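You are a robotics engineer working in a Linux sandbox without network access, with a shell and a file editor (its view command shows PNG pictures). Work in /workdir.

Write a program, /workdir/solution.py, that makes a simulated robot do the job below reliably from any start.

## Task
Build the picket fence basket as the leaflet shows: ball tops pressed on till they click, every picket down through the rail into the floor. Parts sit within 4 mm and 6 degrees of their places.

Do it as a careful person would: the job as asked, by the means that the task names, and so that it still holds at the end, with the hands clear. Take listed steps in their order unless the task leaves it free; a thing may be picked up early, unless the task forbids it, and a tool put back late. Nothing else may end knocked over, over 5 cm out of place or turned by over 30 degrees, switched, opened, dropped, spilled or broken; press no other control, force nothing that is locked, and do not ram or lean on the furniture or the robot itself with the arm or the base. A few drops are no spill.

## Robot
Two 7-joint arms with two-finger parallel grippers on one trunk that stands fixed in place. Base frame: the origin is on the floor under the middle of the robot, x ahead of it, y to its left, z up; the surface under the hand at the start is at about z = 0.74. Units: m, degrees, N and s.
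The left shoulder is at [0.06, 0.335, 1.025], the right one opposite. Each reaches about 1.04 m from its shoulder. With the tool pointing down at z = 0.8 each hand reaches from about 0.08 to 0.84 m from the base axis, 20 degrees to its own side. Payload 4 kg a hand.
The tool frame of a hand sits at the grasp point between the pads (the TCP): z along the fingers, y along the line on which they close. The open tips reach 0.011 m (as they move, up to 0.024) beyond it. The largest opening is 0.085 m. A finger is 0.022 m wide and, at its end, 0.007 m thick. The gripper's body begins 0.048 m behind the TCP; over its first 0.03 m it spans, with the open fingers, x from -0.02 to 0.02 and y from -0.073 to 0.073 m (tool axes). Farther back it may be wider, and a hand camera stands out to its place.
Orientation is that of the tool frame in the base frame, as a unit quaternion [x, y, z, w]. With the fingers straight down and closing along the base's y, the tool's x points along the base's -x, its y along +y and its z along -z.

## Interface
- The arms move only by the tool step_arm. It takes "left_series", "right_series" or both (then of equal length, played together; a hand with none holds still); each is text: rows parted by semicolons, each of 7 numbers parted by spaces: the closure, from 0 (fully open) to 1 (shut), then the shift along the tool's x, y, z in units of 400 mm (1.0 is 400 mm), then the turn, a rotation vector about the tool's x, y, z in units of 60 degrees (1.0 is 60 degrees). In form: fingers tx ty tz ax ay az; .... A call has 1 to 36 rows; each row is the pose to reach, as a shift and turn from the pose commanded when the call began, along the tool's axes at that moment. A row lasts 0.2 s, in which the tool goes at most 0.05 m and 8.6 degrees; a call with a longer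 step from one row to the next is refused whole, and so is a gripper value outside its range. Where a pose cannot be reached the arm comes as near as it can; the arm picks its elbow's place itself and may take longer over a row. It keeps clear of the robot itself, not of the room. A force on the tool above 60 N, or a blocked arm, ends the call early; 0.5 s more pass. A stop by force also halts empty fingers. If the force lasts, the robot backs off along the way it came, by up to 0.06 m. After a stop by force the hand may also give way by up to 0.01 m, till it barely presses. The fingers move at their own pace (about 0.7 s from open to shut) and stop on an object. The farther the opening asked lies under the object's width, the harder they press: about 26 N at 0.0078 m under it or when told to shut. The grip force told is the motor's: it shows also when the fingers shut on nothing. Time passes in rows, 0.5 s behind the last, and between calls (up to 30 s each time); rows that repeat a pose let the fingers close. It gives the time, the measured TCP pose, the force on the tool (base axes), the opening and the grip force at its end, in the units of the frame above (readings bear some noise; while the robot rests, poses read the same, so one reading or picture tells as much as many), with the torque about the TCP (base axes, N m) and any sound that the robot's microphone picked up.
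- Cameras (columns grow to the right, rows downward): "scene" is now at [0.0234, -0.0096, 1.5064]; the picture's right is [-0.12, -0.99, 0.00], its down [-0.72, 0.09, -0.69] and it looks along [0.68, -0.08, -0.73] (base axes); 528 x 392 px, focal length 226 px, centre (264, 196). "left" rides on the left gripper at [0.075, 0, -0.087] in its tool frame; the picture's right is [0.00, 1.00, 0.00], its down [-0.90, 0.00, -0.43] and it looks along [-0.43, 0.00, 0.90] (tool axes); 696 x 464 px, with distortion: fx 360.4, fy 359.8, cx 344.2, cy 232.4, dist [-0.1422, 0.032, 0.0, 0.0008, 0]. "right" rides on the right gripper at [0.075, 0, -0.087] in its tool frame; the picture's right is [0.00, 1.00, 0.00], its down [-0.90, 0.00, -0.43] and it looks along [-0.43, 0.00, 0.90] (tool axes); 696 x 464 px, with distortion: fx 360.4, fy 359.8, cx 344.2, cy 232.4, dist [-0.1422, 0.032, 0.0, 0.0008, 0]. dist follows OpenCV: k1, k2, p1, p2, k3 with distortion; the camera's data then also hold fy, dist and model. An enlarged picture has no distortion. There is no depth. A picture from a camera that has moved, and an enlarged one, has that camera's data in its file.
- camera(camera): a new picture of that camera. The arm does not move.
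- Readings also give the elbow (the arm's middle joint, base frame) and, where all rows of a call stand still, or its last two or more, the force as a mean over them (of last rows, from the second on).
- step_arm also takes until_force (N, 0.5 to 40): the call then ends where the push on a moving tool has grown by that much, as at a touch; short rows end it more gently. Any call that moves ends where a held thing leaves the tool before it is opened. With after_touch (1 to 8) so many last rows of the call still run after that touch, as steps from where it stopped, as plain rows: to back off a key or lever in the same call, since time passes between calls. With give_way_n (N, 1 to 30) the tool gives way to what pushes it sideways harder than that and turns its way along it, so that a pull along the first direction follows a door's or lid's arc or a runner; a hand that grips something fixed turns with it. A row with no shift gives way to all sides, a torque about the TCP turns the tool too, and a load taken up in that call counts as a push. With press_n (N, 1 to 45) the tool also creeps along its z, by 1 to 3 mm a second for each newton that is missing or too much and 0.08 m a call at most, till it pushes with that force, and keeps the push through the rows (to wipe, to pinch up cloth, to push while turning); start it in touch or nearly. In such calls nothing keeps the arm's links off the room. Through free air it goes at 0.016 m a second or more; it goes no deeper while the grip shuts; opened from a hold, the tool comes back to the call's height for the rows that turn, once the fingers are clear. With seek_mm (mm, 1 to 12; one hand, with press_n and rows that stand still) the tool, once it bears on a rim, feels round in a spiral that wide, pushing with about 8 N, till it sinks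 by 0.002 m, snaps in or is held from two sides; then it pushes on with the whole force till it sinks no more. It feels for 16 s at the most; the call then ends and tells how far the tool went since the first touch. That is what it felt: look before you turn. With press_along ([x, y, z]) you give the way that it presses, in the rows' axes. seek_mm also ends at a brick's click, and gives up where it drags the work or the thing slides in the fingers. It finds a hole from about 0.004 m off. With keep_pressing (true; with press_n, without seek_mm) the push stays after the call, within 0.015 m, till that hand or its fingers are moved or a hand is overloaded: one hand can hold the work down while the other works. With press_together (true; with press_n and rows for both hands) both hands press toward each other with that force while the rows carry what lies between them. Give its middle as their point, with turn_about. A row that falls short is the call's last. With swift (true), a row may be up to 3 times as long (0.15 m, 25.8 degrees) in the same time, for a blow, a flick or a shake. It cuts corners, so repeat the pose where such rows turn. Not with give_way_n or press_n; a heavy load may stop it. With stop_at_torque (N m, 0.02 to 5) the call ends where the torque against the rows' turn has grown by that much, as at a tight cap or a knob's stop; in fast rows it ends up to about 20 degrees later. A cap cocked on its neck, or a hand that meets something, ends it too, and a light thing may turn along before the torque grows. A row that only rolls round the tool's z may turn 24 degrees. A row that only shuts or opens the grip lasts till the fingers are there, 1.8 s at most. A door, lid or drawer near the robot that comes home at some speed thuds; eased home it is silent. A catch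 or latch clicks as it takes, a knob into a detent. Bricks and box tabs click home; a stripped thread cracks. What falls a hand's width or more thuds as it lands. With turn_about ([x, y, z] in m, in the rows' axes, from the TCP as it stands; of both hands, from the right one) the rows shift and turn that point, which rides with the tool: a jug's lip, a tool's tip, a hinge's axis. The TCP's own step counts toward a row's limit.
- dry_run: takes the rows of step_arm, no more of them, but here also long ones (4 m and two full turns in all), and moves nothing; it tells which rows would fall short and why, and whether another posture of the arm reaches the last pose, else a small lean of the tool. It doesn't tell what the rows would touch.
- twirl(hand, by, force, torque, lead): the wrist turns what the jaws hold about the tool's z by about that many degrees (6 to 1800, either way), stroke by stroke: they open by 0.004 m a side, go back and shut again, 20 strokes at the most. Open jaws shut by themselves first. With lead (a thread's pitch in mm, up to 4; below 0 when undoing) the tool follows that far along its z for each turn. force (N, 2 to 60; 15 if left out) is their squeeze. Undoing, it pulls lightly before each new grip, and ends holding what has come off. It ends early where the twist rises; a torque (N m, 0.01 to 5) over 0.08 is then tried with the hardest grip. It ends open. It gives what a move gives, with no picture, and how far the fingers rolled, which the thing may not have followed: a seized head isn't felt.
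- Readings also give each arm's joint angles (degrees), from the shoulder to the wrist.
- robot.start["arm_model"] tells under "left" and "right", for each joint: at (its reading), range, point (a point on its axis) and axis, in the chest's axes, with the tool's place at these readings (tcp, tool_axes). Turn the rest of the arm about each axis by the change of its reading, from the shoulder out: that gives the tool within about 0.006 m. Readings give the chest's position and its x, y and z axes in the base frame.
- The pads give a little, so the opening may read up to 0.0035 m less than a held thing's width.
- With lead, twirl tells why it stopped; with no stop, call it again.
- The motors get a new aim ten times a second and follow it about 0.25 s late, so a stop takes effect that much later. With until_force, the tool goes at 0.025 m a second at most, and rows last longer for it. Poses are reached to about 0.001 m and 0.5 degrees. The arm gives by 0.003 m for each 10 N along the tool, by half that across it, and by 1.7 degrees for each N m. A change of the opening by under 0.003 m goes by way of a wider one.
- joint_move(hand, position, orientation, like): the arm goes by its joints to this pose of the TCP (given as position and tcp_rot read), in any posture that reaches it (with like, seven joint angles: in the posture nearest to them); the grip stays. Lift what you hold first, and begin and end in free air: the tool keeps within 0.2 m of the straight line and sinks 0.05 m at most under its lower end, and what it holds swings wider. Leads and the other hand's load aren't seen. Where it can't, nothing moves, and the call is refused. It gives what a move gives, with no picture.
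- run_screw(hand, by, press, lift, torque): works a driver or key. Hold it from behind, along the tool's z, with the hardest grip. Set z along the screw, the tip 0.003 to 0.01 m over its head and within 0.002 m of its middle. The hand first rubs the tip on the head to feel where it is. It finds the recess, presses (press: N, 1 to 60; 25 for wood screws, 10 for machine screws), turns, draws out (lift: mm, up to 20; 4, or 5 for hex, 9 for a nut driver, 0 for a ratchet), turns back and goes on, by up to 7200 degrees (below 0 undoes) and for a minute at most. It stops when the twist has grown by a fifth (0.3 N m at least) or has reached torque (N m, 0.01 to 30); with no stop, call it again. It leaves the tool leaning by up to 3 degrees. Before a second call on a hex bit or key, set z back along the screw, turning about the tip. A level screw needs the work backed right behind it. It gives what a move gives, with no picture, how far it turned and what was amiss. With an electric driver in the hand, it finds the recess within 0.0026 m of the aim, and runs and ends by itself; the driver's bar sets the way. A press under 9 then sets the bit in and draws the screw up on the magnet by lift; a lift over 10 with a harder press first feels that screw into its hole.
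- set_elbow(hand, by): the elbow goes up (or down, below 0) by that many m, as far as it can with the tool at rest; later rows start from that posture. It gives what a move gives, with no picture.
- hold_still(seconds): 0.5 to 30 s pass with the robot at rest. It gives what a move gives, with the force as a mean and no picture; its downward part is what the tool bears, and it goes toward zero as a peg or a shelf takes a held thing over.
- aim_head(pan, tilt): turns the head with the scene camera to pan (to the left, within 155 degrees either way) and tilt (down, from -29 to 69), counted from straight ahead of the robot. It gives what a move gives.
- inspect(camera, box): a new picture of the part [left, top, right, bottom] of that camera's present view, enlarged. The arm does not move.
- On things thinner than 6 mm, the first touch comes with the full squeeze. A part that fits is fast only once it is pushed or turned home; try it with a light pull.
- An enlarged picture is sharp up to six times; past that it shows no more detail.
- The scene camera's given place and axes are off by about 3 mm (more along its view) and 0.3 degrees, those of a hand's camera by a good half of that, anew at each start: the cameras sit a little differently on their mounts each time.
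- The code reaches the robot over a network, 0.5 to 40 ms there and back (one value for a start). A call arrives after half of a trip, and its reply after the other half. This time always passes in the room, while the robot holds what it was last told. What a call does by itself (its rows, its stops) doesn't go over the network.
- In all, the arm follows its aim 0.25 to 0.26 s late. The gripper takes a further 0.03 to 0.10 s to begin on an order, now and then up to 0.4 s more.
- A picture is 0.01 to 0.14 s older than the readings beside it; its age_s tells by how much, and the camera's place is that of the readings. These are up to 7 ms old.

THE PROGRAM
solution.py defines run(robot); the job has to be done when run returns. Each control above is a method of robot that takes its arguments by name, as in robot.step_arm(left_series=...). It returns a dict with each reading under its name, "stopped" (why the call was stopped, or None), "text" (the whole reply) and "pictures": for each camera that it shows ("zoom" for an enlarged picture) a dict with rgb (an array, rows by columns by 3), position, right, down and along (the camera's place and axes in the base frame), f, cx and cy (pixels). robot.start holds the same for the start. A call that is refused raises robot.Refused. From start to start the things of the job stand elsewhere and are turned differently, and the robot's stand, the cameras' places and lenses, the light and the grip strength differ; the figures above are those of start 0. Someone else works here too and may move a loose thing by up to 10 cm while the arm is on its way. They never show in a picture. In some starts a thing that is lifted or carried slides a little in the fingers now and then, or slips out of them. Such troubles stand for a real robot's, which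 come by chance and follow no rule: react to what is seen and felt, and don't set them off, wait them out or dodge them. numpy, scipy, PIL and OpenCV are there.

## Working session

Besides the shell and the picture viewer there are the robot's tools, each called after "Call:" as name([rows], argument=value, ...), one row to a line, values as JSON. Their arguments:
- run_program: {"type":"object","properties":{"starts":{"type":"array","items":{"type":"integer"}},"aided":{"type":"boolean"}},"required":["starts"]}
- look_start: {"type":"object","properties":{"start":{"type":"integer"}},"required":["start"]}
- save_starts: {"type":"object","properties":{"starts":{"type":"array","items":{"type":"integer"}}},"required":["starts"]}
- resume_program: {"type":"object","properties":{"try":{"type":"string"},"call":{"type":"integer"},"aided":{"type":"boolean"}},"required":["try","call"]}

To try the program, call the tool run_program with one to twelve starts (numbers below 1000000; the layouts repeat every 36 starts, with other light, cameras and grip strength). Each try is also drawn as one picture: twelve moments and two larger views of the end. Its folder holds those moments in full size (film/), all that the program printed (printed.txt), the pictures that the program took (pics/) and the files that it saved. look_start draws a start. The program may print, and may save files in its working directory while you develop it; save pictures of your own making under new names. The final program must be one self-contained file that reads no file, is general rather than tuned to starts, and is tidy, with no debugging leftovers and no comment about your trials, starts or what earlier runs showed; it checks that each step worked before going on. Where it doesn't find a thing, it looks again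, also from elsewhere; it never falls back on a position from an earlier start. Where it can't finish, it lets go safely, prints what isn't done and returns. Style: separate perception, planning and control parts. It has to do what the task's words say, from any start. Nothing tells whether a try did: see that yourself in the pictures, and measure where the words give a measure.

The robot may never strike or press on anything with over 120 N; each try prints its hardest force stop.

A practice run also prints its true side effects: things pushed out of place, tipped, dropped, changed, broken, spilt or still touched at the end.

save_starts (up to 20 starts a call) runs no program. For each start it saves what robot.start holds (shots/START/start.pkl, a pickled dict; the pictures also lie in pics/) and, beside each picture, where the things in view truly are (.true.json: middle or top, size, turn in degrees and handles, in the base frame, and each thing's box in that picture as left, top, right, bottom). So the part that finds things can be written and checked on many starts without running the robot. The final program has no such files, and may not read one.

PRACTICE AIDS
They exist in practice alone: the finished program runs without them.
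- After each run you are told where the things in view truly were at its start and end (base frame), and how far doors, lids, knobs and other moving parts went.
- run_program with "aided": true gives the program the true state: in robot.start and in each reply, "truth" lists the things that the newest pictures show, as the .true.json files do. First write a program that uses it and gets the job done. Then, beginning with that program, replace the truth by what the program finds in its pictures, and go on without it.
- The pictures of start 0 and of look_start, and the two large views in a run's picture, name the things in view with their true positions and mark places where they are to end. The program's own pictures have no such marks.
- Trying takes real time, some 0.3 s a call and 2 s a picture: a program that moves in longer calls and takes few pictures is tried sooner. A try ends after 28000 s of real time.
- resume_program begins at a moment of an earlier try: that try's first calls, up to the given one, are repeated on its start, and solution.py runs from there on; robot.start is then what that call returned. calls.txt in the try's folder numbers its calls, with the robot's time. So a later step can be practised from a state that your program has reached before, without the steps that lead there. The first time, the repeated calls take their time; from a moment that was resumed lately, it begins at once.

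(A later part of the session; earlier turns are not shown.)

```bash
cd /workdir; cat src/59_planner.py src/60_control.py
```

```text
@dataclass
class Plan:
    """What to do with a part: a transfer to a place, or a stroke, perhaps with a picket taken by this pick."""
    cost: float = np.inf
    part: Part = None
    transfer: Transfer = None
    place: Place = None
    stroke: Stroke = None
    picket: Part = None
    pick: Stance = None


class Planner:
    """Finds the cheapest way to get a part to where it should go."""

    EASY, HANDY = 16, 5

    def __init__(self, bench, arms, side_costs):
        self.bench, self.arms, self.side_costs = bench, arms, side_costs

    def picks(self, part, relief, pose, grade=ROUGH):
        grasps = [grasp for grasp in grasps_for(part.shape) if grasp.grade >= grade and grasp not in part.failed_grasps]
        if part.place or pose is not part.pose:
            return stances(self.arms, relief, part.shape, pose, grasps=grasps)
        ways = ways_out(relief, part.shape, pose)
        return stances(self.arms, relief, part.shape, pose, ways[:1], grasps) or stances(
            self.arms, relief, part.shape, pose, ways[1:], grasps)

    def transfer(self, part, relief, picks, places):
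        """The best way to bring a part to one of these places without letting go of it."""
        plans, side_costs = [Plan()], self.side_costs(part.middle)
        for place in places:
            puts = stances(self.arms, relief, part.shape, self.bench.pose_of(place),
                           grasps=list(dict.fromkeys(grasp for _, grasp in picks if grasp.grade >= place.grade)))
            transfer = best_transfer(picks, puts, side_costs)
            plans.append(Plan(transfer.cost + 3 * (not place.step), part, transfer, place))
        return cheapest(plans)

    def handover(self, part, relief, picks, places):
        plans = [Plan()]
        grasps = [grasp for grasp in grasps_for(part.shape) if grasp.grade == FITTING and tilt_of(grasp.tool) > 149]
        for place in places if picks and part.shape not in (BALL, RAIL) else ():
            puts = stances(self.arms, relief, part.shape, self.bench.pose_of(place), grasps=grasps)
            transfer = best_handover(self.arms, part.shape, picks, puts)
            plans.append(Plan(transfer.cost + 3 * (not place.step), part, transfer, place))
            if transfer.cost < self.EASY:
                break
        return cheapest(plans)

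    def finish(self, part, relief, picks, places):
        plan = self.transfer(part, relief, picks, places)
        return plan if plan.cost < 10 else cheapest([plan, self.handover(part, relief, picks, places)])

    def detour(self, part, relief, picks, places):
        """The best way to lay a fallen part down where a hand gets a better grip of it."""
        plans = [Plan()]
        firsts = [self.transfer(part, relief, picks, [bed]) for bed in self.bench.free(beds(part.shape), part)]
        for first in sorted(firsts, key=lambda plan: plan.cost):
            if first.cost + 8 < cheapest(plans).cost:
                again = self.picks(part, relief, self.bench.pose_of(first.place), FIRM)
                plans.append(replace(first, cost=first.cost + self.finish(part, relief, again, places).cost * 0.7))
        return cheapest(plans)

    def push(self, part, relief):
        """The best way to push a part out of a gap that is too narrow for the hand."""
        bench, found = self.bench, strokes(self.arms, relief, part.shape, part.pose)[:40]
        plans = [Plan()] + [Plan(stroke.cost + 14, part, stroke=stroke) for stroke in found if not stroke.grasp]
        armed = [stroke for stroke in found if stroke.grasp]
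        for picket in [other for other in bench.standing() if armed and other.shape is PICKET and other.place]:
            picks = stances(self.arms, bench.relief(picket), PICKET, picket.pose, grasps=PUSHING_GRASPS)
            for stroke, arm in itertools.product(armed, self.arms):
                plans += [Plan(stroke.cost + 14 + pick.cost + abs(pick.roll - arm.joints(stroke.start)[6]) / 120
                               + 5 * picket.fitted, part, stroke=stroke, picket=picket, pick=pick)
                          for pick in picks.get((arm.side, stroke.grasp), ()) if arm.side == stroke.side]
        return cheapest(plans)

    def fit(self, part, place):
        """The best way to take a part straight to its place."""
        relief = self.bench.relief(part)
        return self.transfer(part, relief, self.picks(part, relief, part.pose, FITTING), [place])

    def retrieve(self, part, places):
        """The best next step to bring a stray part to one of these places or to a holder."""
        relief, places = self.bench.relief(part), places + self.bench.free(holders(part.shape), part)
        picks = self.picks(part, relief, part.pose)
        plan = self.finish(part, relief, picks, places)
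        if plan.cost > self.EASY and picks and tilt_of(part.pose) > 20:
            plan = cheapest([plan, self.detour(part, relief, picks, places)])
        if plan.cost > 2 * self.EASY and (part.shape is BALL or tilt_of(part.pose) > 80):
            plan = cheapest([plan, self.push(part, relief)])
        return plan

    def is_awkward(self, ball):
        """Whether a ball top is in the way, or would be hard to get at once the basket's frame stands."""
        bench = self.bench
        frame = [(place.shape, bench.pose_of(place)) for place in bench.places if place.step < 5]
        others = [(shape, pose) for shape, pose in bench.solids(ball) if shape not in (POST, RAIL)]
        found = stances(self.arms, Relief(bench.kit, bench.leaflet, frame + others), BALL, ball.pose,
                        grasps=[grasp for grasp in grasps_for(BALL) if grasp.grade == FITTING])
        by_rail = any(np.linalg.norm(carry(inverse(rail.pose), origin(ball.pose)) + RAIL_HALF[0] * EX) < 0.06
                      for rail in bench.loose(RAIL))
        log("gather", mm(carry(inverse(bench.kit), origin(ball.pose))), cheapest(itertools.chain(*found.values())).cost, by_rail)
        return cheapest(itertools.chain(*found.values())).cost > self.HANDY or by_rail or tilt_of(ball.pose) > 20


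# ----------------------------------------------------------------------------------------------
# Control
# ----------------------------------------------------------------------------------------------

ANY_YAW = [(yaw, 0) for yaw in range(0, 360, 30)]


class Camera:
    def __init__(self, robot, name, hand=None):
        self.robot, self.name, self.hand = robot, name, hand
        self.seat, self.gain, self.offset = np.zeros(6), np.ones(3), np.zeros(3)
        self.last = View(robot.start["pictures"][name])
        if hand:
            self.offset = self.last.eye - carry(hand.pose, CAMERA_PLACE)
            self.mount = inverse(hand.pose) @ self.last.told

    def develop(self, picture):
        return View(picture, self.seat, self.gain, self.offset)

    def picture(self):
        self.last = self.develop(self.robot.camera(camera=self.name)["pictures"][self.name])
        return self.last

    def zoom(self, points, margin):
        """An enlarged picture of these points and a margin round them."""
        pose = self.hand.pose @ self.mount if self.hand else self.last.told
        around = np.reshape(points, (-1, 1, 3)) + margin * np.concatenate([pose[:3, :2].T, -pose[:3, :2].T])
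        pixels, size = self.last.project(around.reshape(-1, 3), pose), self.last.size
        extent = size * np.clip(np.max(np.ptp(pixels, axis=0) / size), 1 / 6, 0.9)
        corner = np.clip((pixels.min(0) + pixels.max(0) - extent) / 2, 0, size - extent)
        box = [int(value) for value in (*corner, *(corner + extent))]
        return self.develop(self.robot.inspect(camera=self.name, box=box)["pictures"]["zoom"])


class Hand:
    """One arm with its gripper. aim is the pose last commanded, pose the one last measured.

    While it has a part in its fingers, hold is the part's pose in the tool frame.
    While it reaches under something or to the other hand, door is the pose from which it is free to rise.
    """

    def __init__(self, robot, side):
        self.robot, self.side = robot, side
        self.arm = Arm(side, robot.start["arm_model"][side], shift(robot.start["chest position"]))
        self.snaps = 0
        self.read(robot.start)
        self.aim, self.opening = self.pose, FULL_OPENING
        self.part = self.grasp = self.hold = self.door = None
        self.camera = Camera(robot, side, self)

    def read(self, reply):
        self.pose = shift(reply[f"{self.side}_position"])
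        self.pose[:3, :3] = Rotation.from_quat(reply[f"{self.side}_tcp_rot"]).as_matrix()
        self.width, self.force = reply[f"{self.side}_grip_width"], np.array(reply[f"{self.side}_ft_force"])
        self.joints = np.array(reply[f"{self.side}_joint angles"])
        self.stopped, self.report = reply["stopped"], reply["text"]
        self.snaps += any(line.startswith("heard") and ("snap" in line or "click" in line)
                          for line in self.report.splitlines())

    def order(self, control, **arguments):
        try:
            self.read(control(**arguments))
        except self.robot.Refused as refusal:
            raise Setback(f"the {self.side} arm refused a move: {refusal}") from refusal

    @property
    def body(self):
        """Points on the hand and on what it holds, in the tool frame."""
        if self.part:
            return loaded_hand(self.grasp.opening, self.part.shape, self.hold)
        return hand_points(max(self.opening, round(self.width, 2)))

    def follow(self, path, **guards):
        """Goes along poses that lie a row apart. Tells whether it got to their end with no stop."""
        path = list(path)
        while path:
            start, rows = self.aim, []
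            while path and len(rows) < 36 and gap(start, path[0])[1] < 160:
                end = path.pop(0)
                step = inverse(start) @ end
                rows.append([1 - self.opening / FULL_OPENING, *origin(step) / 0.4, *turn_of(step) / 60])
            series = "; ".join(" ".join(f"{value:.5f}" for value in row) for row in rows)
            self.order(self.robot.step_arm, **{f"{self.side}_series": series}, **guards)
            arrived = self.update_aim(start, end)
            self.check_hold()
            if not arrived:
                return False
        return True

    def update_aim(self, start, end):
        way, (distance, angle) = origin(end) - origin(start), gap(self.pose, end)
        hindered = "out of reach" in self.report or "leant on" in self.report
        arrived = not (self.stopped or hindered or distance > 0.015 or angle > 4)
        if self.stopped and "row's line" in self.report:
            self.aim = shift(unit(way) * (unit(way) @ (origin(self.pose) - origin(start)))) @ start
        elif not arrived:
            self.aim = self.pose
        elif distance > 0.0018 + 0.008 * np.linalg.norm(way) and np.linalg.norm(self.force) < 2.5:
            self.aim = shift(origin(self.pose) - origin(end)) @ end
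        else:
            self.aim = end
        return arrived

    def check_hold(self):
        if self.part and self.width < 0.0015:
            part, self.part = self.part, None
            part.put(self.pose @ self.hold, "lost")
            raise Setback(f"the {part} slipped out of the fingers")

    def go(self, pose, step=ROW_SHIFT, settle=0, **guards):
        return self.follow(straight_path(self.aim, pose, step) + [pose] * settle, **guards)

    def feel(self, pose, step=0.004, force=5):
        """Goes straight to a pose unless it meets something. Tells whether it got there."""
        return self.go(pose, step, until_force=force)

    def rise(self, height):
        self.go(raised(self.aim, height), 0.012)

    def withdraw(self):
        if self.door is not None:
            self.feel(self.door, 0.005)
        self.door = None

    def set_opening(self, opening):
        self.opening = opening
        self.follow([self.aim])

    def swing_to(self, pose, posture):
        """Goes to a pose in free air by the joints, ending in this posture."""
        self.order(self.robot.joint_move, hand=self.side, position=origin(pose).tolist(), like=posture.tolist(),
                   orientation=Rotation.from_matrix(pose[:3, :3]).as_quat().tolist())
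        self.aim = self.pose if self.stopped else pose
        self.check_hold()


class Mover:
    """Takes the hands across the bench, one at a time, while the other rests at its side."""

    def __init__(self, robot, bench):
        self.bench, self.working = bench, []
        self.hands = {side: Hand(robot, side) for side in SIDES}
        self.arms = [hand.arm for hand in self.hands.values()]

    def nearest_hand(self, point):
        lean = 0.06 * sum(hand.arm.sign for hand in self.working)
        return self.hands["left" if point[1] - origin(self.bench.kit)[1] / 2 + lean > 0 else "right"]

    def side_costs(self, point):
        """What it costs each hand to work here: for taking over, and for reaching across."""
        across = carry(inverse(self.bench.kit), point)[1]
        return {side: (hand not in self.working) + max(-SIDES[side] * across, 0) / 0.1 for side, hand in self.hands.items()}

    def travel(self, hand, pose, alone=True):
        """Goes to a pose, or as low over it as the hand is free to move sideways."""
        hand.withdraw()
        if alone:
            self.park(but=hand)
        if hand not in self.working:
            self.working.append(hand)
        path = self.find_route(hand, self.bench.relief(hand.part), pose)
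        if not hand.follow(path + path[-1:] * 2):
            raise Setback("an arm was stopped on its way")

    def find_route(self, hand, relief, pose):
        arm, body = hand.arm, hand.body
        for path in routes(arm, relief, hand.aim, pose, body):
            if arm.can_follow(hand.joints, path + straight_path(path[-1], raised(pose, -0.04))):
                return path
        top = raised(relief.hover(hand.aim, body), 0.04)
        hand.go(top, 0.03)
        for path in routes(arm, relief, top, pose, body):
            posture = arm.posture_for(hand.joints, top, path + straight_path(path[-1], pose))
            if posture is not None:
                hand.swing_to(top, posture)
                return path
        raise Setback("no way leads to where the hand has to go")

    def park(self, but=None):
        for hand in sorted(self.working, key=lambda hand: hand.part is not None):
            if hand is not but:
                rest = hand.arm.rest
                self.travel(hand, rest, alone=False)
                if np.abs(hand.joints - hand.arm.joints(rest)).max() > 30:
                    hand.swing_to(rest, hand.arm.joints(rest))
                self.working.remove(hand)

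    def look(self, hand, target, distance, yaws=ANY_YAW, slant_cost=0.2, sight=-EZ):
        pose = viewpoint(hand.arm, self.bench.relief(), hand.aim, target, distance, yaws, sight, slant_cost)
        if pose is None:
            raise Setback("no hand can look there")
        hand.opening = FULL_OPENING
        self.travel(hand, pose)
```

```bash
cd /workdir; cat src/65_scout.py
```

```text
# ----------------------------------------------------------------------------------------------
# The job
# ----------------------------------------------------------------------------------------------

class Scout:
    """Takes the cameras to where they see the things, and keeps the bench's record up to date."""

    def __init__(self, robot, bench, mover):
        self.robot, self.bench, self.mover = robot, bench, mover
        self.head, self.surveyed = Camera(robot, "scene"), False

    def survey(self):
        bench = self.bench
        tray = find_kit(self.head.last)
        for hand in self.mover.hands.values():
            hand.arm.bench = shift(0.5, 0.1, 0.77) if tray is None else tray
            hand.go(raised(hand.aim, max(1.05 - origin(hand.aim)[2], 0)))
            hand.swing_to(hand.arm.rest, hand.arm.joints(hand.arm.rest))
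        view, bench.kit = self.find_tray()
        for arm in self.mover.arms:
            arm.bench = bench.kit
        self.head.gain = colour_gain(view, bench.kit)
        bench.leaflet = find_leaflet(view, bench.kit)
        bench.parts = [Part(HEART, bench.pose_of(place)) for place in holders(PICKET) + holders(POST)]
        self.calibrate()
        self.mover.park()
        bench.leaflet = find_leaflet(self.head.picture(), bench.kit)
        sockets = np.array([bench.pose_of(place) for place in holders(PICKET)])
        colours = picket_colours([self.head.zoom(origin(sockets) + 0.1 * EZ, 0.05)], sockets)
        bench.parts = (
            [Part(place.shape, bench.pose_of(place), place=place) for place in holders(POST) + holders(RAIL)]
            + [Part(HEART if colour == "red" else PICKET, bench.pose_of(place), colour, place=place)
               for place, colour in zip(holders(PICKET), colours)]
            + [Part(BALL, sockets[4], state="lost") for _ in HOLES])
        self.surveyed = True

    def find_tray(self):
        for pan, tilt in ((0, 55), (20, 50), (-20, 50), (0, 40), (0, 66)):
            self.robot.aim_head(pan=pan, tilt=tilt)
            view = self.head.picture()
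            kit = find_kit(view)
            if kit is not None:
                return view, kit
        raise Setback("the kit's tray is nowhere to be seen")

    def calibrate(self):
        bench = self.bench
        views = {"scene": [self.basket_view()]}
        for side, hand in self.mover.hands.items():
            views[side] = []
            for yaw in (180, 110, 40):
                self.mover.look(hand, origin(bench.kit), 0.29,
                                [(SIDES[side] * (yaw + off), abs(off) / 10) for off in range(-30, 31, 15)], 0.05)
                view = hand.camera.picture()
                if not views[side]:
                    bench.kit, _ = fit_outline([view], bench.kit, floor_outline, [0.02, 0.02, 0, 0, 0, 3],
                                               (0.016, 0.008, 0.004, 0.002))
                    hand.camera.gain = colour_gain(view, bench.kit)
                views[side].append(view)
        bench.kit, seats, used = calibrate(views, bench.kit)
        for camera in (self.head, *(hand.camera for hand in self.mover.hands.values())):
            camera.seat = seats[camera.name]
        log("kit", mm(origin(bench.kit)), yaw_of(bench.kit), used)

    def screened(self, view, *without):
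        """The view with what the known things and the hands hide in it."""
        bench = self.bench
        clouds = [part.points for part in bench.standing(*without)] + [carry(bench.kit, tray_points(0.004))]
        clouds += [carry(hand.pose, hand_points(round(hand.width, 3))) for hand in self.mover.hands.values()]
        return view.screened_by(np.concatenate(clouds))

    def basket_view(self, heights=(0,)):
        self.mover.park()
        return self.head.zoom(carry(self.bench.kit, [(x, y, z) for x, y in HOLES for z in heights]), 0.03)

    def check_tray(self):
        """Measures the tray's place anew, and searches for it if it is far from where it was."""
        bench = self.bench
        for _ in range(2):
            kit, share = fit_outline([self.screened(self.basket_view())], bench.kit, floor_outline,
                                     [0.01, 0.01, 0, 0, 0, 2], (0.008, 0.004, 0.002, 0.001))
            log("TRAY", mm(origin(kit) - origin(bench.kit)), "%.2f %.2f" % (yaw_of(kit) - yaw_of(bench.kit), share))
            if share > 0.45:
                distance, angle = gap(kit, bench.kit)
                if distance > 0.0005 or angle > 0.25:
                    bench.move_kit(kit)
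                break
            kit = find_kit(self.head.picture())
            if kit is None or gap(kit, bench.kit)[0] < 0.007:
                break
            bench.move_kit(kit)
        bench.shaken = False

    def overviews(self):
        self.mover.park()
        return [self.head.zoom(carry(self.bench.kit, [(x, y + dy, 0) for x in (-0.3, 0.25) for dy in (-0.3, 0.3)]), 0)
                for y in (-0.25, 0.25)]

    def top_views(self, near):
        """Views down on the parts of the bench that the head sees badly, from the nearest on."""
        kit = self.bench.kit
        targets = carry(kit, [(x, y, MAT_Z) for x, y in (
            (-0.005, -0.25), (-0.095, -0.25), (0.09, -0.25), (-0.08, 0.26), (0.12, 0), (0, 0), (0.08, 0.3), (-0.15, 0),
            (0, 0.14), (0, -0.13))])
        yaws = [(yaw_of(kit) + yaw, 0 if yaw % 180 == 90 else 3) for yaw in range(0, 360, 45)]
        for target in sorted(targets, key=lambda target: np.linalg.norm(target - near)):
            hand = self.mover.nearest_hand(target)
            self.mover.look(hand, target, 0.35, yaws, 0)
            yield [hand.camera.picture()]

    def find_balls(self):
        bench = self.bench
        balls = [part for part in bench.parts if part.shape is BALL]
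        lost = [ball for ball in balls if ball.state == "lost"]
        for views in itertools.chain([self.overviews()], self.top_views(lost[0].middle)):
            known = [origin(ball.pose) for ball in balls if ball not in lost]
            spots = [spot for view in views for spot in spot_balls(view, bench.kit, bench.leaflet, known)]
            for place, share in sorted(spots, key=lambda spot: (spot[1] < 0.5, -spot[0][1])):
                if all(np.linalg.norm(other - place) > 0.028 for other in known):
                    pose = self.examine_ball(place)
                    log("spot", mm(place), share, None if pose is None else (mm(carry(inverse(bench.kit), origin(pose))), tilt_of(pose)))
                    if pose is not None and all(np.linalg.norm(other - origin(pose)) > 0.015 for other in known):
                        lost.pop().put(pose)
                        known.append(origin(pose))
                    if not lost:
                        return
        for ball in lost:
            ball.state = "missing"

    def examine_ball(self, place):
        hand = self.mover.nearest_hand(place)
        self.mover.look(hand, place, 0.28)
        views = [hand.camera.zoom(place, 0.035)]
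        pose = measure_ball(views, place)
        if pose is None:
            return None
        self.mover.travel(hand, shift(0.06 * np.sign(hand.arm.shoulder[1] - place[1]) * axis(self.bench.kit, 1)) @ hand.aim)
        views.append(hand.camera.zoom(origin(pose), 0.035))
        pose = measure_ball(views, origin(pose))
        return None if pose is None else measure_ball(views, origin(self.bench.resting(pose)), height_known=True)

    def views_round(self, part, target, close_on=None):
        """Slanting views of a place from the head and from a hand, enlarged if there are points to close in on."""
        self.mover.park()
        views = [self.screened(self.head.zoom(target, 0.2) if close_on is None else self.head.zoom(close_on, 0.02), part)]
        hand = self.mover.nearest_hand(target)
        for azimuth in (60, 180, 300):
            self.mover.look(hand, target, 0.34, sight=axis(turn(azimuth * EZ) @ turn(152 * EY), 2))
            views.append(self.screened(hand.camera.picture() if close_on is None else hand.camera.zoom(close_on, 0.02), part))
        return views

    def find_part(self, part):
        """Searches for a post, a picket or the rail, from where it was last known outward."""
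        bench = self.bench
        regions = carry(bench.kit, [(-0.03, y, 0.02) for y in (-0.28, 0, 0.28)])
        last = part.middle * (1, 1, 0) + regions[0] * EZ
        guesses = [part.pose] + [bench.pose_of(place) for place in holders(part.shape) + bench.open_places()
                                 if place.shape is part.shape and bench.has_room_for(part, bench.pose_of(place))]
        for target in [last] + sorted(regions, key=lambda region: np.linalg.norm(region - last)):
            views = self.views_round(part, target)
            for view in views if bench.leaflet is not None else ():
                view.blank_out(carry(bench.leaflet, leaflet_points(0.02)))
            clues = [Clues(view, known_outline(bench.kit, bench.solids(part), view.eye), part.paint) for view in views]
            fits = search_part(clues, part.shape, origin(bench.kit)[2], guesses)
            likely = [pose for vote, pose in fits if vote > 0.12 and bench.has_room_for(part, pose)]
            log("SEARCH", part, [("%.2f" % vote, *mm(carry(inverse(bench.kit) @ pose, part.shape.middle)).astype(int).tolist(), round(tilt_of(pose))) for vote, pose in fits[:4]], len(likely))
            if any(self.examine_part(part, pose) for pose in likely[:2]):
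                return
        part.state = "missing"

    def examine_part(self, part, pose):
        """Measures a post, a picket or the rail at about this pose. Tells whether it is there."""
        part.put(pose, "unsure")
        views = self.views_round(part, part.middle, part.points)
        pose, share = measure_part(views, part.shape, pose)
        painted = painted_share(views, part.shape, pose, part.paint)
        log("EXAMINE", part, mm(carry(inverse(self.bench.kit) @ pose, part.shape.middle)), "tilt %.1f slant %.2f share %.2f paint %.2f" % (tilt_of(pose), pose[2, 1], share, painted))
        if share > 0.55 and painted > 0.75 and self.bench.has_room_for(part, pose):
            self.bench.settle(part, pose)
        else:
            part.state = "lost"
        return part.state == "known"

    def refresh(self):
        """Measures what may have moved, and searches for what is lost."""
        if not self.surveyed:
            self.survey()
        if self.bench.shaken:
            self.check_tray()
        for part in self.bench.parts:
            if part.state == "unsure" and part.shape is BALL:
                pose = self.examine_ball(origin(part.pose))
                part.put(part.pose, "lost") if pose is None else part.put(pose)
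            elif part.state == "unsure":
                self.examine_part(part, part.pose)
        for part in self.bench.parts:
            if part.state == "lost":
                self.find_balls() if part.shape is BALL else self.find_part(part)

    def check_rail(self, hand, rail):
        """Makes sure that the rail lies level on the posts' shoulders."""
        self.mover.look(hand, rail.middle, 0.27)
        pose, share = fit_outline([self.screened(hand.camera.picture(), rail)], rail.pose, rail_outline,
                                  [0.003, 0.003, 0.01, 5, 5, 2], (0.005, 0.003, 0.002, 0.001))
        proud = carry(pose, [(x, y, 0) for x, y in HOLES])[:, 2] - origin(rail.pose)[2]
        log("RAILCHECK", mm(proud), mm(origin(pose) - origin(rail.pose)), share)
        if share < 0.5 or proud.max() > 0.005:
            rail.put(rail.pose, "unsure")
            raise Setback("the rail is not down on the posts")

    def confirm(self, hand, part):
        """Looks at a part from the hand that is about to take it. Gives how far it is off its known place."""
        if part.shape is BALL:
            seen = measure_ball([hand.camera.zoom(origin(part.pose), 0.035)], origin(part.pose), height_known=True)
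        elif part.shape is RAIL:
            seen, share = fit_outline([self.screened(hand.camera.picture(), part)], part.pose, rail_outline,
                                      [0.01, 0.01, 0, 0, 0, 2], (0.006, 0.003, 0.0015))
            log("rail share", share)
            seen = seen if share > 0.35 else None
        else:
            return 0 * EZ
        log("again", part, None if seen is None else (mm(origin(seen) - origin(part.pose)), tilt_of(seen)))
        if seen is None or np.linalg.norm(origin(seen) - origin(part.pose)) > 0.004:
            part.put(part.pose, "unsure")
            raise Setback(f"the {part} is no longer where it was")
        return origin(seen) - origin(part.pose)
```

```bash
cd /workdir; cat src/70_job.py; cat dev/debug.py dev/dropper.py dev/collect.py dev/t_plan.py
```

```text
def pecks(reach):
    """Sideways offsets at which to try a hole, in rings up to this reach."""
    for ring, radius in enumerate(np.arange(0.001, reach + 1e-6, 0.001)):
        yield 0 * EZ
        count = 4 + 2 * ring
        yield from (radius * axis(turn(360 * (i // 2 / count + i % 2 / 2) * EZ), 0) for i in range(count))


class Fitter:
    """Takes parts up, feels them into their holes and sets them down."""

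    def __init__(self, bench, mover, scout):
        self.bench, self.mover, self.scout = bench, mover, scout

    def pick(self, part, stance):
        hand, grasp = self.mover.hands[stance.side], stance.grasp
        hand.opening = grasp.opening
        self.mover.travel(hand, raised(shift(stance.way_out) @ stance.tool, 0.04))
        tool = shift(self.scout.confirm(hand, part) / 2) @ stance.tool
        door = shift(stance.way_out) @ tool
        grasps, part.failed_grasps = part.failed_grasps, part.failed_grasps + (grasp,)
        self.reach(hand, tool, door)
        hand.set_opening(0)
        if not grasp.has_caught(hand.width):
            hand.set_opening(grasp.opening)
            part.put(part.pose, "unsure")
            raise Setback(f"the fingers missed the {part}")
        part.failed_grasps = grasps
        hand.part, hand.grasp, hand.hold = part, grasp, inverse(grasp.tool)
        hand.hold[[0, 2], 3] += origin(inverse(hand.pose) @ tool)[[0, 2]]
        for other in self.bench.strays_over(part, part.pose):
            other.put(other.pose, "unsure")
        if hand.door is not None:
            hand.rise(0.002)
            hand.withdraw()
        hand.rise(0.03)
        return hand

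    def reach(self, hand, tool, door):
        """Feels down to the door and from there on to the tool pose."""
        clear = hand.feel(raised(door, 0.012), 0.005)
        if clear and gap(door, tool)[0] > 0.001:
            clear, hand.door = hand.feel(door, 0.003), door
        for _ in range(2):
            if clear and gap(hand.pose, tool)[0] > 0.0015:
                clear = hand.feel(tool, 0.003)
        if gap(hand.pose, tool)[0] > 0.003:
            raise Setback("the hand met something on its way")

    def hand_over(self, giver, transfer):
        """Passes the held part to the other hand, and gives that hand."""
        taker, grasp = self.mover.hands[transfer.put.side], transfer.put.grasp
        self.mover.travel(giver, transfer.offer)
        pose = giver.pose @ giver.hold @ transfer.spin
        door = pose @ shift(0, 0, 0.08) @ grasp.tool
        taker.opening = grasp.opening
        self.mover.travel(taker, shift(0.08 * taker.arm.sign * EY) @ door, alone=False)
        taker.go(door, 0.02)
        taker.door = door
        taker.feel(pose @ grasp.tool, 0.005, 4)
        taker.set_opening(0)
        log("HANDOVER", mm(origin(inverse(pose @ grasp.tool) @ taker.pose)), taker.width)
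        if not grasp.has_caught(taker.width) or gap(taker.pose, pose @ grasp.tool)[0] > 0.01:
            taker.set_opening(grasp.opening)
            raise Setback(f"the other hand missed the {giver.part}")
        taker.part, taker.grasp, taker.hold, taker.door = giver.part, grasp, inverse(grasp.tool), None
        taker.hold[[0, 2], 3] += origin(inverse(taker.pose) @ pose @ grasp.tool)[[0, 2]]
        giver.part, giver.door = None, giver.aim @ shift(0, 0, -0.05)
        giver.set_opening(giver.grasp.width + 0.016)
        return taker

    def height_over(self, hand, pose):
        return origin(hand.pose @ hand.hold)[2] - origin(pose)[2]

    def insert(self, hand, pose, mouths):
        """Lowers the held part through its holes to this pose. Gives how far short of it the hand stopped."""
        self.mover.travel(hand, raised(pose, mouths[0] + 0.03) @ inverse(hand.hold))
        for reach in (0.001, 0.003):
            for offset in pecks(reach):
                short = self.lower(hand, pose @ shift(offset), mouths)
                log("PECK", mm(offset), "short", mm(short))
                if short < mouths[-1] - 0.0055:
                    return short
                self.bench.shaken |= offset.any()
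                hand.rise(0.005)
            self.gauge(hand, raised(pose, mouths[0]))
        raise Setback(f"the {hand.part} doesn't go in")

    def lower(self, hand, pose, mouths):
        height = origin(hand.aim @ hand.hold)[2] - origin(pose)[2]
        stops = [(mouth + above, step) for mouth in mouths for above, step in ((0.004, 0.005), (-0.007, 0.002))]
        stops[-1] = (-0.006, 0.002)
        for level, step in [(height, 0.004)] * bool(gap(hand.aim @ hand.hold, raised(pose, height))[0] > 0.0005) + [
                stop for stop in stops if stop[0] < height - 0.002]:
            if not hand.feel(raised(pose, level) @ inverse(hand.hold), step, 6) and level < height:
                break
        return self.height_over(hand, pose)

    def gauge(self, hand, entry):
        """Touches the rim beside a hole with the held part, to learn how far it has slid in the fingers."""
        beside = entry @ shift(0.007, 0, 0)
        for pose in (raised(entry, 0.028), raised(beside, 0.028)):
            hand.go(pose @ inverse(hand.hold), 0.012)
        if not hand.feel(raised(beside, -0.008) @ inverse(hand.hold), 0.002, 3):
            slide = self.height_over(hand, beside)
            log("GAUGE", mm(slide))
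            hand.hold = inverse(hand.pose) @ raised(hand.pose @ hand.hold, -slide)
        hand.rise(0.008)

    def set_down(self, hand, pose):
        tool = pose @ inverse(hand.hold)
        self.mover.travel(hand, raised(tool, 0.03))
        if hand.feel(raised(tool, 0.012), 0.004, 4):
            hand.feel(raised(tool, -0.010), 0.002, 4)

    def release(self, hand, pose, state, place=None):
        if origin(hand.pose)[2] - origin(hand.aim)[2] > 0.001:
            hand.rise(origin(hand.pose)[2] - origin(hand.aim)[2])
        part, hand.part = hand.part, None
        part.put(pose, state, place)
        hand.set_opening(hand.grasp.opening)
        hand.rise(0.04)

    def let_go(self, hand):
        """Lowers the held part as it hangs, where it came from, till it touches something, and leaves it there."""
        self.mover.travel(hand, shift((hand.part.middle - origin(hand.aim)) * (1, 1, 0)) @ hand.aim)
        hand.feel(raised(hand.aim, TABLE_HEIGHT - origin(hand.aim)[2]), 0.004, 3)
        self.release(hand, hand.pose @ hand.hold, "lost")

    def press(self, hand, part, force):
        """Presses a part home with the shut fingertips. Gives how far its top then stands too high."""
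        top = carry(part.pose, part.shape.top * EZ)
        tool = pressing_pose(hand.arm, self.bench.relief(part), hand.aim, top)
        if tool is None:
            raise Setback(f"no fingertip reaches the top of the {part}")
        self.mover.travel(hand, raised(tool, 0.03))
        hand.set_opening(0)
        hand.feel(raised(tool, 0.004), 0.003, force)
        hand.feel(raised(tool, -0.014), 0.002, force)
        proud = origin(hand.pose)[2] - origin(tool)[2]
        log("PRESS", part, mm(proud))
        hand.rise(0.02)
        return proud

    def put(self, hand, pose, place):
        """Takes the held part to a place and makes sure that it sits there."""
        part, snaps = hand.part, hand.snaps
        if not place.mouths:
            self.set_down(hand, pose)
            steady = part.shape is BALL and tilt_of(pose) < 5 and tilt_of(part.pose) < 5
            return self.release(hand, pose, "known" if steady else "unsure")
        short = self.insert(hand, pose, place.mouths)
        if part.shape is BALL and hand.snaps == snaps:
            hand.feel(raised(hand.aim, -0.012), 0.002, 16)
        log("PUT", part, place.step, mm(short), mm(self.height_over(hand, pose)), hand.snaps - snaps)
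        self.release(hand, pose, "known", place)
        if part.shape is RAIL:
            self.scout.check_rail(hand, part)
        elif hand.snaps == snaps if part.shape is BALL else short > 0.003:
            part.put(pose, "unsure")
            if abs(self.press(hand, part, 30 if part.shape is BALL else 6)) > 0.003:
                raise Setback(f"the {part} is not home")
            part.put(pose, place=place)

    def push(self, hand, part, stroke):
        """Feels for the ground behind a part and pushes it along."""
        self.mover.travel(hand, raised(stroke.start, 0.03))
        part.state, self.bench.shaken = "unsure", True
        ground = raised(stroke.start, -PUSHING_HEIGHT)
        touched = not (hand.feel(raised(ground, 0.026), 0.005, 3) and hand.feel(raised(ground, -0.005), 0.002, 3))
        early = origin(hand.pose)[2] - origin(ground)[2] if touched else 0
        log("pusher early", mm(early), touched)
        if early < 0.024:
            hand.go(raised(stroke.start, early), 0.004)
            hand.feel(shift(stroke.push) @ hand.aim, 0.005, 3)
            part.put(shift((origin(hand.aim) - origin(stroke.start)) * (1, 1, 0)) @ part.pose, "unsure")
            hand.feel(shift(-0.008 * unit(stroke.push)) @ hand.aim)

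    def carry_out(self, plan):
        plan.part.attempts += 1
        log("PLAN", describe(plan))
        if plan.transfer:
            hand = self.pick(plan.part, plan.transfer.pick)
            if plan.transfer.offer is not None:
                hand = self.hand_over(hand, plan.transfer)
            self.put(hand, plan.transfer.put.pose, plan.place)
        elif plan.picket:
            hand = self.pick(plan.picket, plan.pick)
            self.push(hand, plan.part, plan.stroke)
            self.put(hand, plan.pick.pose, plan.picket.place)
        else:
            hand = self.mover.hands[plan.stroke.side]
            hand.opening = 0
            self.push(hand, plan.part, plan.stroke)


class Job:
    """Works through the leaflet. After each setback it looks again and carries on from what it sees."""

    MOST_ATTEMPTS, MOST_SETBACKS = 12, 20

    def __init__(self, robot):
        self.bench = Bench()
        self.mover = Mover(robot, self.bench)
        self.scout = Scout(robot, self.bench, self.mover)
        self.fitter = Fitter(self.bench, self.mover, self.scout)
        self.planner = Planner(self.bench, self.mover.arms, self.mover.side_costs)

    def put_aside(self, hand, places):
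        """Puts what a hand holds at the first of these places that it can get to."""
        bench, part = self.bench, hand.part
        for place in bench.free(places, part):
            puts = stances([hand.arm], bench.relief(part), part.shape, bench.pose_of(place), grasps=[hand.grasp])
            if puts:
                roll = hand.arm.joints(hand.aim)[6]
                put = min(puts[hand.side, hand.grasp], key=lambda put: put.cost + abs(put.roll - roll) / 120)
                return self.fitter.put(hand, put.pose, place)

    def recover(self):
        """Gets the hands clear and empty after a setback."""
        self.bench.shaken = True
        for hand in self.mover.working[-1:]:
            with suppress(Setback):
                hand.withdraw()
                hand.feel(raised(hand.aim, 0.05), 0.005, 15)
        for hand in self.mover.hands.values():
            for places_for in (holders, beds, open_spots):
                with suppress(Setback):
                    if hand.part:
                        self.scout.check_tray()
                        self.put_aside(hand, places_for(hand.part.shape))
            with suppress(Setback):
                if hand.part:
                    self.fitter.let_go(hand)

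    def places_for(self, part, step):
        return [place for place in self.bench.open_places()
                if (place.step, place.shape, place.colour) == (step, part.shape, part.colour)
                and not self.bench.strays_over(part, self.bench.pose_of(place))]

    def plans(self):
        """What could be done next, in the order of preference. Nothing goes on before posts and rail stand."""
        bench, planner = self.bench, self.planner
        steps = sorted({place.step for place in bench.open_places()})
        parts = [part for part in bench.standing() if not part.fitted and part.attempts < self.MOST_ATTEMPTS]
        for part in sorted(parts, key=lambda part: part.shape is BALL):
            if not (part.place or part.vetted):
                if part.shape is not BALL or (steps[0] < 4 and planner.is_awkward(part)):
                    yield planner.retrieve(part, self.places_for(part, steps[0]))
                part.vetted = True
        for step in steps[:1] if steps and steps[0] < 4 else steps:
            due, hard = {part: self.places_for(part, step) for part in parts}, []
            for place in bench.open_places():
                hard.append(cheapest(planner.fit(part, place) for part in parts if place in due[part]))
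                if hard[-1].cost < planner.EASY:
                    yield hard[-1]
            yield cheapest(hard + [planner.retrieve(part, due[part]) for part in parts if due[part] and not part.place])

    def advance(self):
        """Does the one thing that is due next. Tells whether there was any that could be done."""
        self.scout.refresh()
        plan = next((plan for plan in self.plans() if np.isfinite(plan.cost)), None)
        if plan:
            self.fitter.carry_out(plan)
        return plan is not None

    def work(self):
        """Goes on as long as something can be done."""
        for _ in range(self.MOST_SETBACKS):
            try:
                while self.advance():
                    pass
                return self.mover.park()
            except Setback as setback:
                print(f"Setback: {setback}.")
                self.recover()

    def build(self):
        for _ in range(2):
            self.work()
            for part in self.bench.parts:
                part.state = "lost" if part.state == "missing" else part.state
        self.scout.basket_view((0, 0.14))
        for place in self.bench.open_places():
            print(f"Not done: the {place}.")


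def run(robot):
    Job(robot).build()


# ---- development wrapper ----
import builtins as _b, time as _t, pickle as _p, traceback as _tb
np.set_printoptions(suppress=True, linewidth=220, precision=4)
_log = open('log.txt', 'w')
def log(*a): _b.print(*a, file=_log, flush=True)
def mm(v): return np.round(np.asarray(v) * 1000, 1)
_STD = ('time_s', 'left_', 'right_', 'chest', 'head', 'left joints', 'right joints')
class _Spy:
    def __init__(s, robot): s._r = robot; s.n = 0; s.truth = robot.start.get('truth'); s.last = robot.start; s.t0 = _t.time()
    def __getattr__(s, name):
        f = getattr(s._r, name)
        if name in ('start', 'Refused'): return f
        def call(**kw):
            try: r = f(**kw)
            except s._r.Refused as e:
                s.n += 1; log('  #%d REFUSED' % s.n, name, e); raise
            s.n += 1
            if 'truth' in r: s.truth = r['truth']
            side = kw.get('hand') or ('left' if 'left_series' in kw else 'right' if 'right_series' in kw else None)
            if side and side + '_position' in r:
                s.last = r
                rows = kw.get(side + '_series', '').count(';') + 1
                log('  #%d %.0fs/%.0fs %s %s%d' % (s.n, r['time_s'], _t.time() - s.t0, side[0], name[:1], rows), mm(r[side + '_position']), 'F', r[side + '_ft_force'], 'T', r[side + '_ft_torque'], 'w%.1f' % (r[side + '_grip_width'] * 1000),
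                    'q', np.round(r[side + '_joint angles']).astype(int), {k: v for k, v in kw.items() if k in ('until_force', 'press_n', 'seek_mm')} or '',
                    ' | '.join(l.replace('the force on the tool changed by as much as was asked; the commanded pose now lies on the row\'s line, as far along as the tool got','TOUCH')[:150] for l in r['text'].split('\n') if not l.startswith(_STD)))
                for h in _HOOKS: h(side, r)
            elif name in ('camera', 'inspect'): log('  #%d' % s.n, name, kw)
            else: log('  #%d' % s.n, name, kw)
            return r
        return call
_HOOKS = []
def dump(name, *things):
    _p.dump(things, open('%03d_%s.pkl' % (SPY.n, name), 'wb'))
_run = run
def run(robot):
    global SPY
    SPY = _Spy(robot)
    try: _run(SPY)
    except Exception:
        log(_tb.format_exc()); _b.print(_tb.format_exc()[-100:])
        SPY.camera(camera='scene'); SPY.camera(camera='left'); SPY.camera(camera='right')
def print(*a):
    log('PRINT', *a)
_init = Job.__init__
def _job_init(self, robot):
    global JOB
    JOB = self; _init(self, robot)
Job.__init__ = _job_init
def _track(side, r):
    hand = JOB.mover.hands[side]
    if hand.part and r.get('truth'):
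        pose = shift(r[side + '_position']); pose[:3, :3] = Rotation.from_quat(r[side + '_tcp_rot']).as_matrix()
        s = hand.part.shape; c = carry(pose @ hand.hold, (s.foot + s.top) / 2 * EZ)
        t = min(r['truth'], key=lambda t: np.linalg.norm(t['centre'] - c) + (0 if s.name.split()[-1] in t['name'] else 1))
        d = pose[:3, :3].T @ (t['centre'] - c)
        if np.linalg.norm(d) < 0.06 or s is not BALL:
            log('        TRUE', t['name'], mm(d), 'base', mm(t['centre'] - c), 'tilt', t['tilt'], 'yaw', t['yaw'], 'model', round(tilt_of(pose @ hand.hold), 1), round(yaw_of(pose @ hand.hold), 1))
        if 0.005 < np.linalg.norm(d) < 0.03: log('SLIDE', s.name, mm(d), mm(t['centre'] - c), t['tilt'])
_HOOKS.append(_track)

def describe(plan):
    if not np.isfinite(plan.cost): return 'NO WAY'
    if plan.stroke: return '%s %.1f PUSH %s %s with %s lean %.0f' % (plan.part, plan.cost, plan.stroke.side, mm(plan.stroke.push), plan.picket, 180 - tilt_of(plan.stroke.start))
    T = plan.transfer
    return '%s %.1f %s%s -> %s step %d tilt %.0f; %.1f+%.1f lean %.0f %.0f g %s way %s' % (plan.part, plan.cost, T.pick.side, ' HANDOVER' * (T.offer is not None), mm(origin(plan.place.pose)[:2]), plan.place.step, tilt_of(plan.place.pose), T.pick.cost, T.put.cost, 180 - tilt_of(T.pick.tool), 180 - tilt_of(T.put.tool), mm(carry(T.pick.grasp.tool, FINGERTIP * EZ)), mm(T.pick.way_out) if T.pick.way_out.any() else 0)
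# ---- deliberate drops, to get pictures of fallen parts ----
_rng = np.random.default_rng(int(_t.time() * 1e3) % 2**31)
DROP = dict(row=None, odds={})
_travel, _step = Mover.travel, Hand.follow
def _travel2(self, hand, pose, alone=True):
    DROP['arm'] = bool(hand.part) and alone and _rng.random() < DROP['odds'].get(hand.part.shape, 0) and not getattr(hand.part, 'dropped', 0)
    try: _travel(self, hand, pose, alone)
    finally: DROP['arm'] = False
Mover.travel = _travel2
_get = _Spy.__getattr__
def _get2(s, name):
    f = _get(s, name)
    if name != 'step_arm': return f
    def call(**kw):
        key = [k for k in kw if k.endswith('series')][0]; rows = kw[key].split('; ')
        if not DROP.get('arm') or len(rows) < 6: return f(**kw)
        DROP['arm'] = False; hand = JOB.mover.hands[key.split('_')[0]]; hand.part.dropped = 1
        k = min(int(_rng.uniform(-0.05, 1.05) * len(rows)), len(rows) - 3); k = max(k, 0); c = '%.5f' % (1 - (hand.width + 0.004) / FULL_OPENING)
        log('DROPPING', hand.part, k, len(rows))
        kw[key] = '; '.join(rows[:k] + [c + r[r.index(' '):] for r in rows[k:]])
        r0 = f(**kw)
        up = ' '.join('%.4f' % x for x in Rotation.from_quat(r0[key.split('_')[0] + '_tcp_rot']).as_matrix()[2] * 0.11); r = f(**{key: f'{c} {up} 0 0 0; {c} {up} 0 0 0; 1 {up} 0 0 0; 1 {up} 0 0 0; 1 {up} 0 0 0'}); r['stopped'] = 'dropped'
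        return r
    return call
_Spy.__getattr__ = _get2
def state(part):
    b = JOB.bench
    return dict(kit=b.kit, leaflet=b.leaflet, shape=part.shape.name, colour=part.colour, part=part.pose, truth=SPY.truth,
                hands={s: (h.pose, h.width, h.joints) for s, h in JOB.mover.hands.items()},
                parts=[(p.shape.name, p.pose, p.colour, p.fitted) for p in b.standing(part)],
                cams={c.name: (c.seat, c.gain, c.offset) for c in [JOB.scout.head] + [h.camera for h in JOB.mover.hands.values()]})
_run0 = _run
def _run(robot):
    DROP['odds'] = {POST: 0.2, RAIL: 0.15, PICKET: 0.22, HEART: 0.5, BALL: 0.0}
    _run0(robot)
def state(part):
    b = JOB.bench
    return dict(kit=b.kit, leaflet=b.leaflet, shape=part.shape.name, colour=part.colour, part=part.pose, truth=SPY.truth,
                hands={s: (h.pose, h.width, h.joints) for s, h in JOB.mover.hands.items()},
                parts=[(p.shape.name, p.pose, p.colour, None if p.place is None else p.place.step) for p in b.standing(part)],
                cams={c.name: (c.seat, c.gain, c.offset) for c in [JOB.scout.head] + [h.camera for h in JOB.mover.hands.values()]})
SHOTS = []
_develop, _screened, _round, _examine, _rearrange = Camera.develop, Scout.screened, Scout.views_round, Scout.examine_part, Planner.retrieve
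def _develop2(self, picture):
    v = _develop(self, picture); v.name = self.name; return v
def _screened2(self, view, *without):
    if without: SHOTS.append((SPY.n, view.name, state(without[0])))
    return _screened(self, view, *without)
def true_of(part):
    others = [p.middle for p in JOB.bench.standing(part)]
    cands = [t for s in SHOTS[-4:] for t in s[2]['truth'] or () if part.shape.name.split()[-1] in t['name']]
    return max(cands, key=lambda t: min(np.linalg.norm(t['centre'] - o) for o in others), default=None)
def _round2(self, part, target, close_on=None):
    SHOTS.clear(); views = _round(self, part, target, close_on); t = true_of(part)
    dump('wide' if close_on is None else 'close', list(SHOTS), t)
    if t: log('FELL', part, mm(carry(inverse(self.bench.kit), t['centre'])), t['tilt'], t['yaw'], t['foot_top_z'])
    return views
def _rearrange2(self, part, places):
    dump('plan', state(part)); return _rearrange(self, part, places)
Camera.develop, Scout.screened, Scout.views_round, Planner.retrieve = _develop2, _screened2, _round2, _rearrange2
exec(open('/workdir/dev/lib.py').read())
B=pickle.load(open('/workdir/dev/balls.pkl','rb'))
class R: start=pickle.load(open(f'/workdir/shots/0/start.pkl','rb'))
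def world(kit,leaflet=None,done=0):
    job=Job(R); b=job.bench; b.kit=kit; b.leaflet=leaflet
    for a in job.mover.arms: a.bench=kit
    cols=['pink','white','white','pink','pink','white','white','red','white','pink']
    b.parts=[Part(p.shape,b.pose_of(p),place=p) for p in holders(POST)+holders(RAIL)]+[Part(HEART if c=='red' else PICKET,b.pose_of(p),c,place=p) for p,c in zip(holders(PICKET),cols)]
    for pl in b.places[:done]:
        if pl.shape is BALL: b.parts.append(Part(BALL,np.eye(4)))
        b.loose(pl.shape,pl.colour)[0].put(b.pose_of(pl),place=pl)
    return job
def from_state(st):
    job=world(st['kit'],st['leaflet']); b=job.bench; b.parts=[]
    for n,p,c,step in st['parts']:
        part=Part(SH[n],p,c); b.parts.append(part)
        if step is not None: part.place=min([q for q in (b.places if step else holders(part.shape)) if q.shape is part.shape],key=lambda q:gap(b.pose_of(q),p)[0])
    part=Part(SH[st['shape']],st['part'],st['colour']); b.parts.append(part)
    return job,part
def lie(shape,x,y,z,heading,tilt=90,roll=0): return shift(x/1e3,y/1e3,z/1e3)@turn(heading*EZ)@turn(tilt*EY)@turn(roll*EZ)@shift(-shape.middle*(shape is not BALL))
def solve(job,part):
    t=time.time()
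    for i in range(4):
        if part.place or (part.shape is BALL and i and tilt_of(part.pose)<5 and carry(inverse(job.bench.kit),part.middle)[0]<-.14): break
        step=next(p.step for p in job.bench.places if (p.shape,p.colour)==(part.shape,part.colour))
        plan=job.planner.retrieve(part,job.places_for(part,step)); print('   ',describe(plan))
        if plan.transfer: part.put(plan.transfer.put.pose,'known',plan.place if plan.place.mouths else None)
        elif plan.stroke: part.put(shift(plan.stroke.push)@part.pose)
        else: break
    if time.time()-t>20: print('   %.0fs'%(time.time()-t))
CASES=[(POST,0,(54,-36,9,130)),(POST,3,(0,0,9,30)),(POST,1,(-84,181,-11,120)),(POST,2,(0,125,-11,0)),(POST,2,(-100,250,-11,90)),(POST,2,(-88,20,-11,90)),(POST,2,(20,250,-11,0)),
  (PICKET,9,(25,-130,-17.5,0)),(PICKET,9,(3,-123,-17.5,184)),(PICKET,15,(3,-123,-17.5,184)),(PICKET,9,(-25,73,69,90,9)),(PICKET,10,(22,-105,50,90,6)),(PICKET,11,(-5,-169,54,180,43)),
  (PICKET,10,(-95,-220,-17.5,90)),(PICKET,10,(-140,-60,-17.5,45)),(PICKET,10,(0,0,2.5,90)),(PICKET,14,(-95,-170,5.5,0)),(PICKET,12,(-120,-120,-17.5,180)),(PICKET,12,(-120,-120,-17.5,0)),(HEART,18,(-130,-50,-17.5,60)),(PICKET,12,(10,0,52,0,45)),(PICKET,12,(-105,-60,45,0,22)),
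  (BALL,6,(0,0,12,40,81.6)),(BALL,6,(-40,50,12,40,81.6)),(BALL,6,(40,-50,19,0,0)),(BALL,6,(-95,40,-8,140,81.6)),(BALL,6,(10,120,-8,0,81.6)),(BALL,6,(10,-120,-8,0,81.6)),(BALL,6,(100,0,-8,90,81.6))]
if __name__=='__main__':
  for k in (map(int,sys.argv[1:]) if sys.argv[1:] else range(len(CASES))):
    shape,done,a=CASES[k]
    job=world(true_kit(13),B[13][0],done); b=job.bench
    if shape is BALL: b.parts.append(Part(BALL,np.eye(4)))
    pose=b.kit@lie(shape,*a)
    part=min([p for p in b.parts if p.shape is shape and not p.fitted],key=lambda p:gap(p.pose,pose)[0]); part.put(pose)
    print('==',k,part,done,a); solve(job,part)
```

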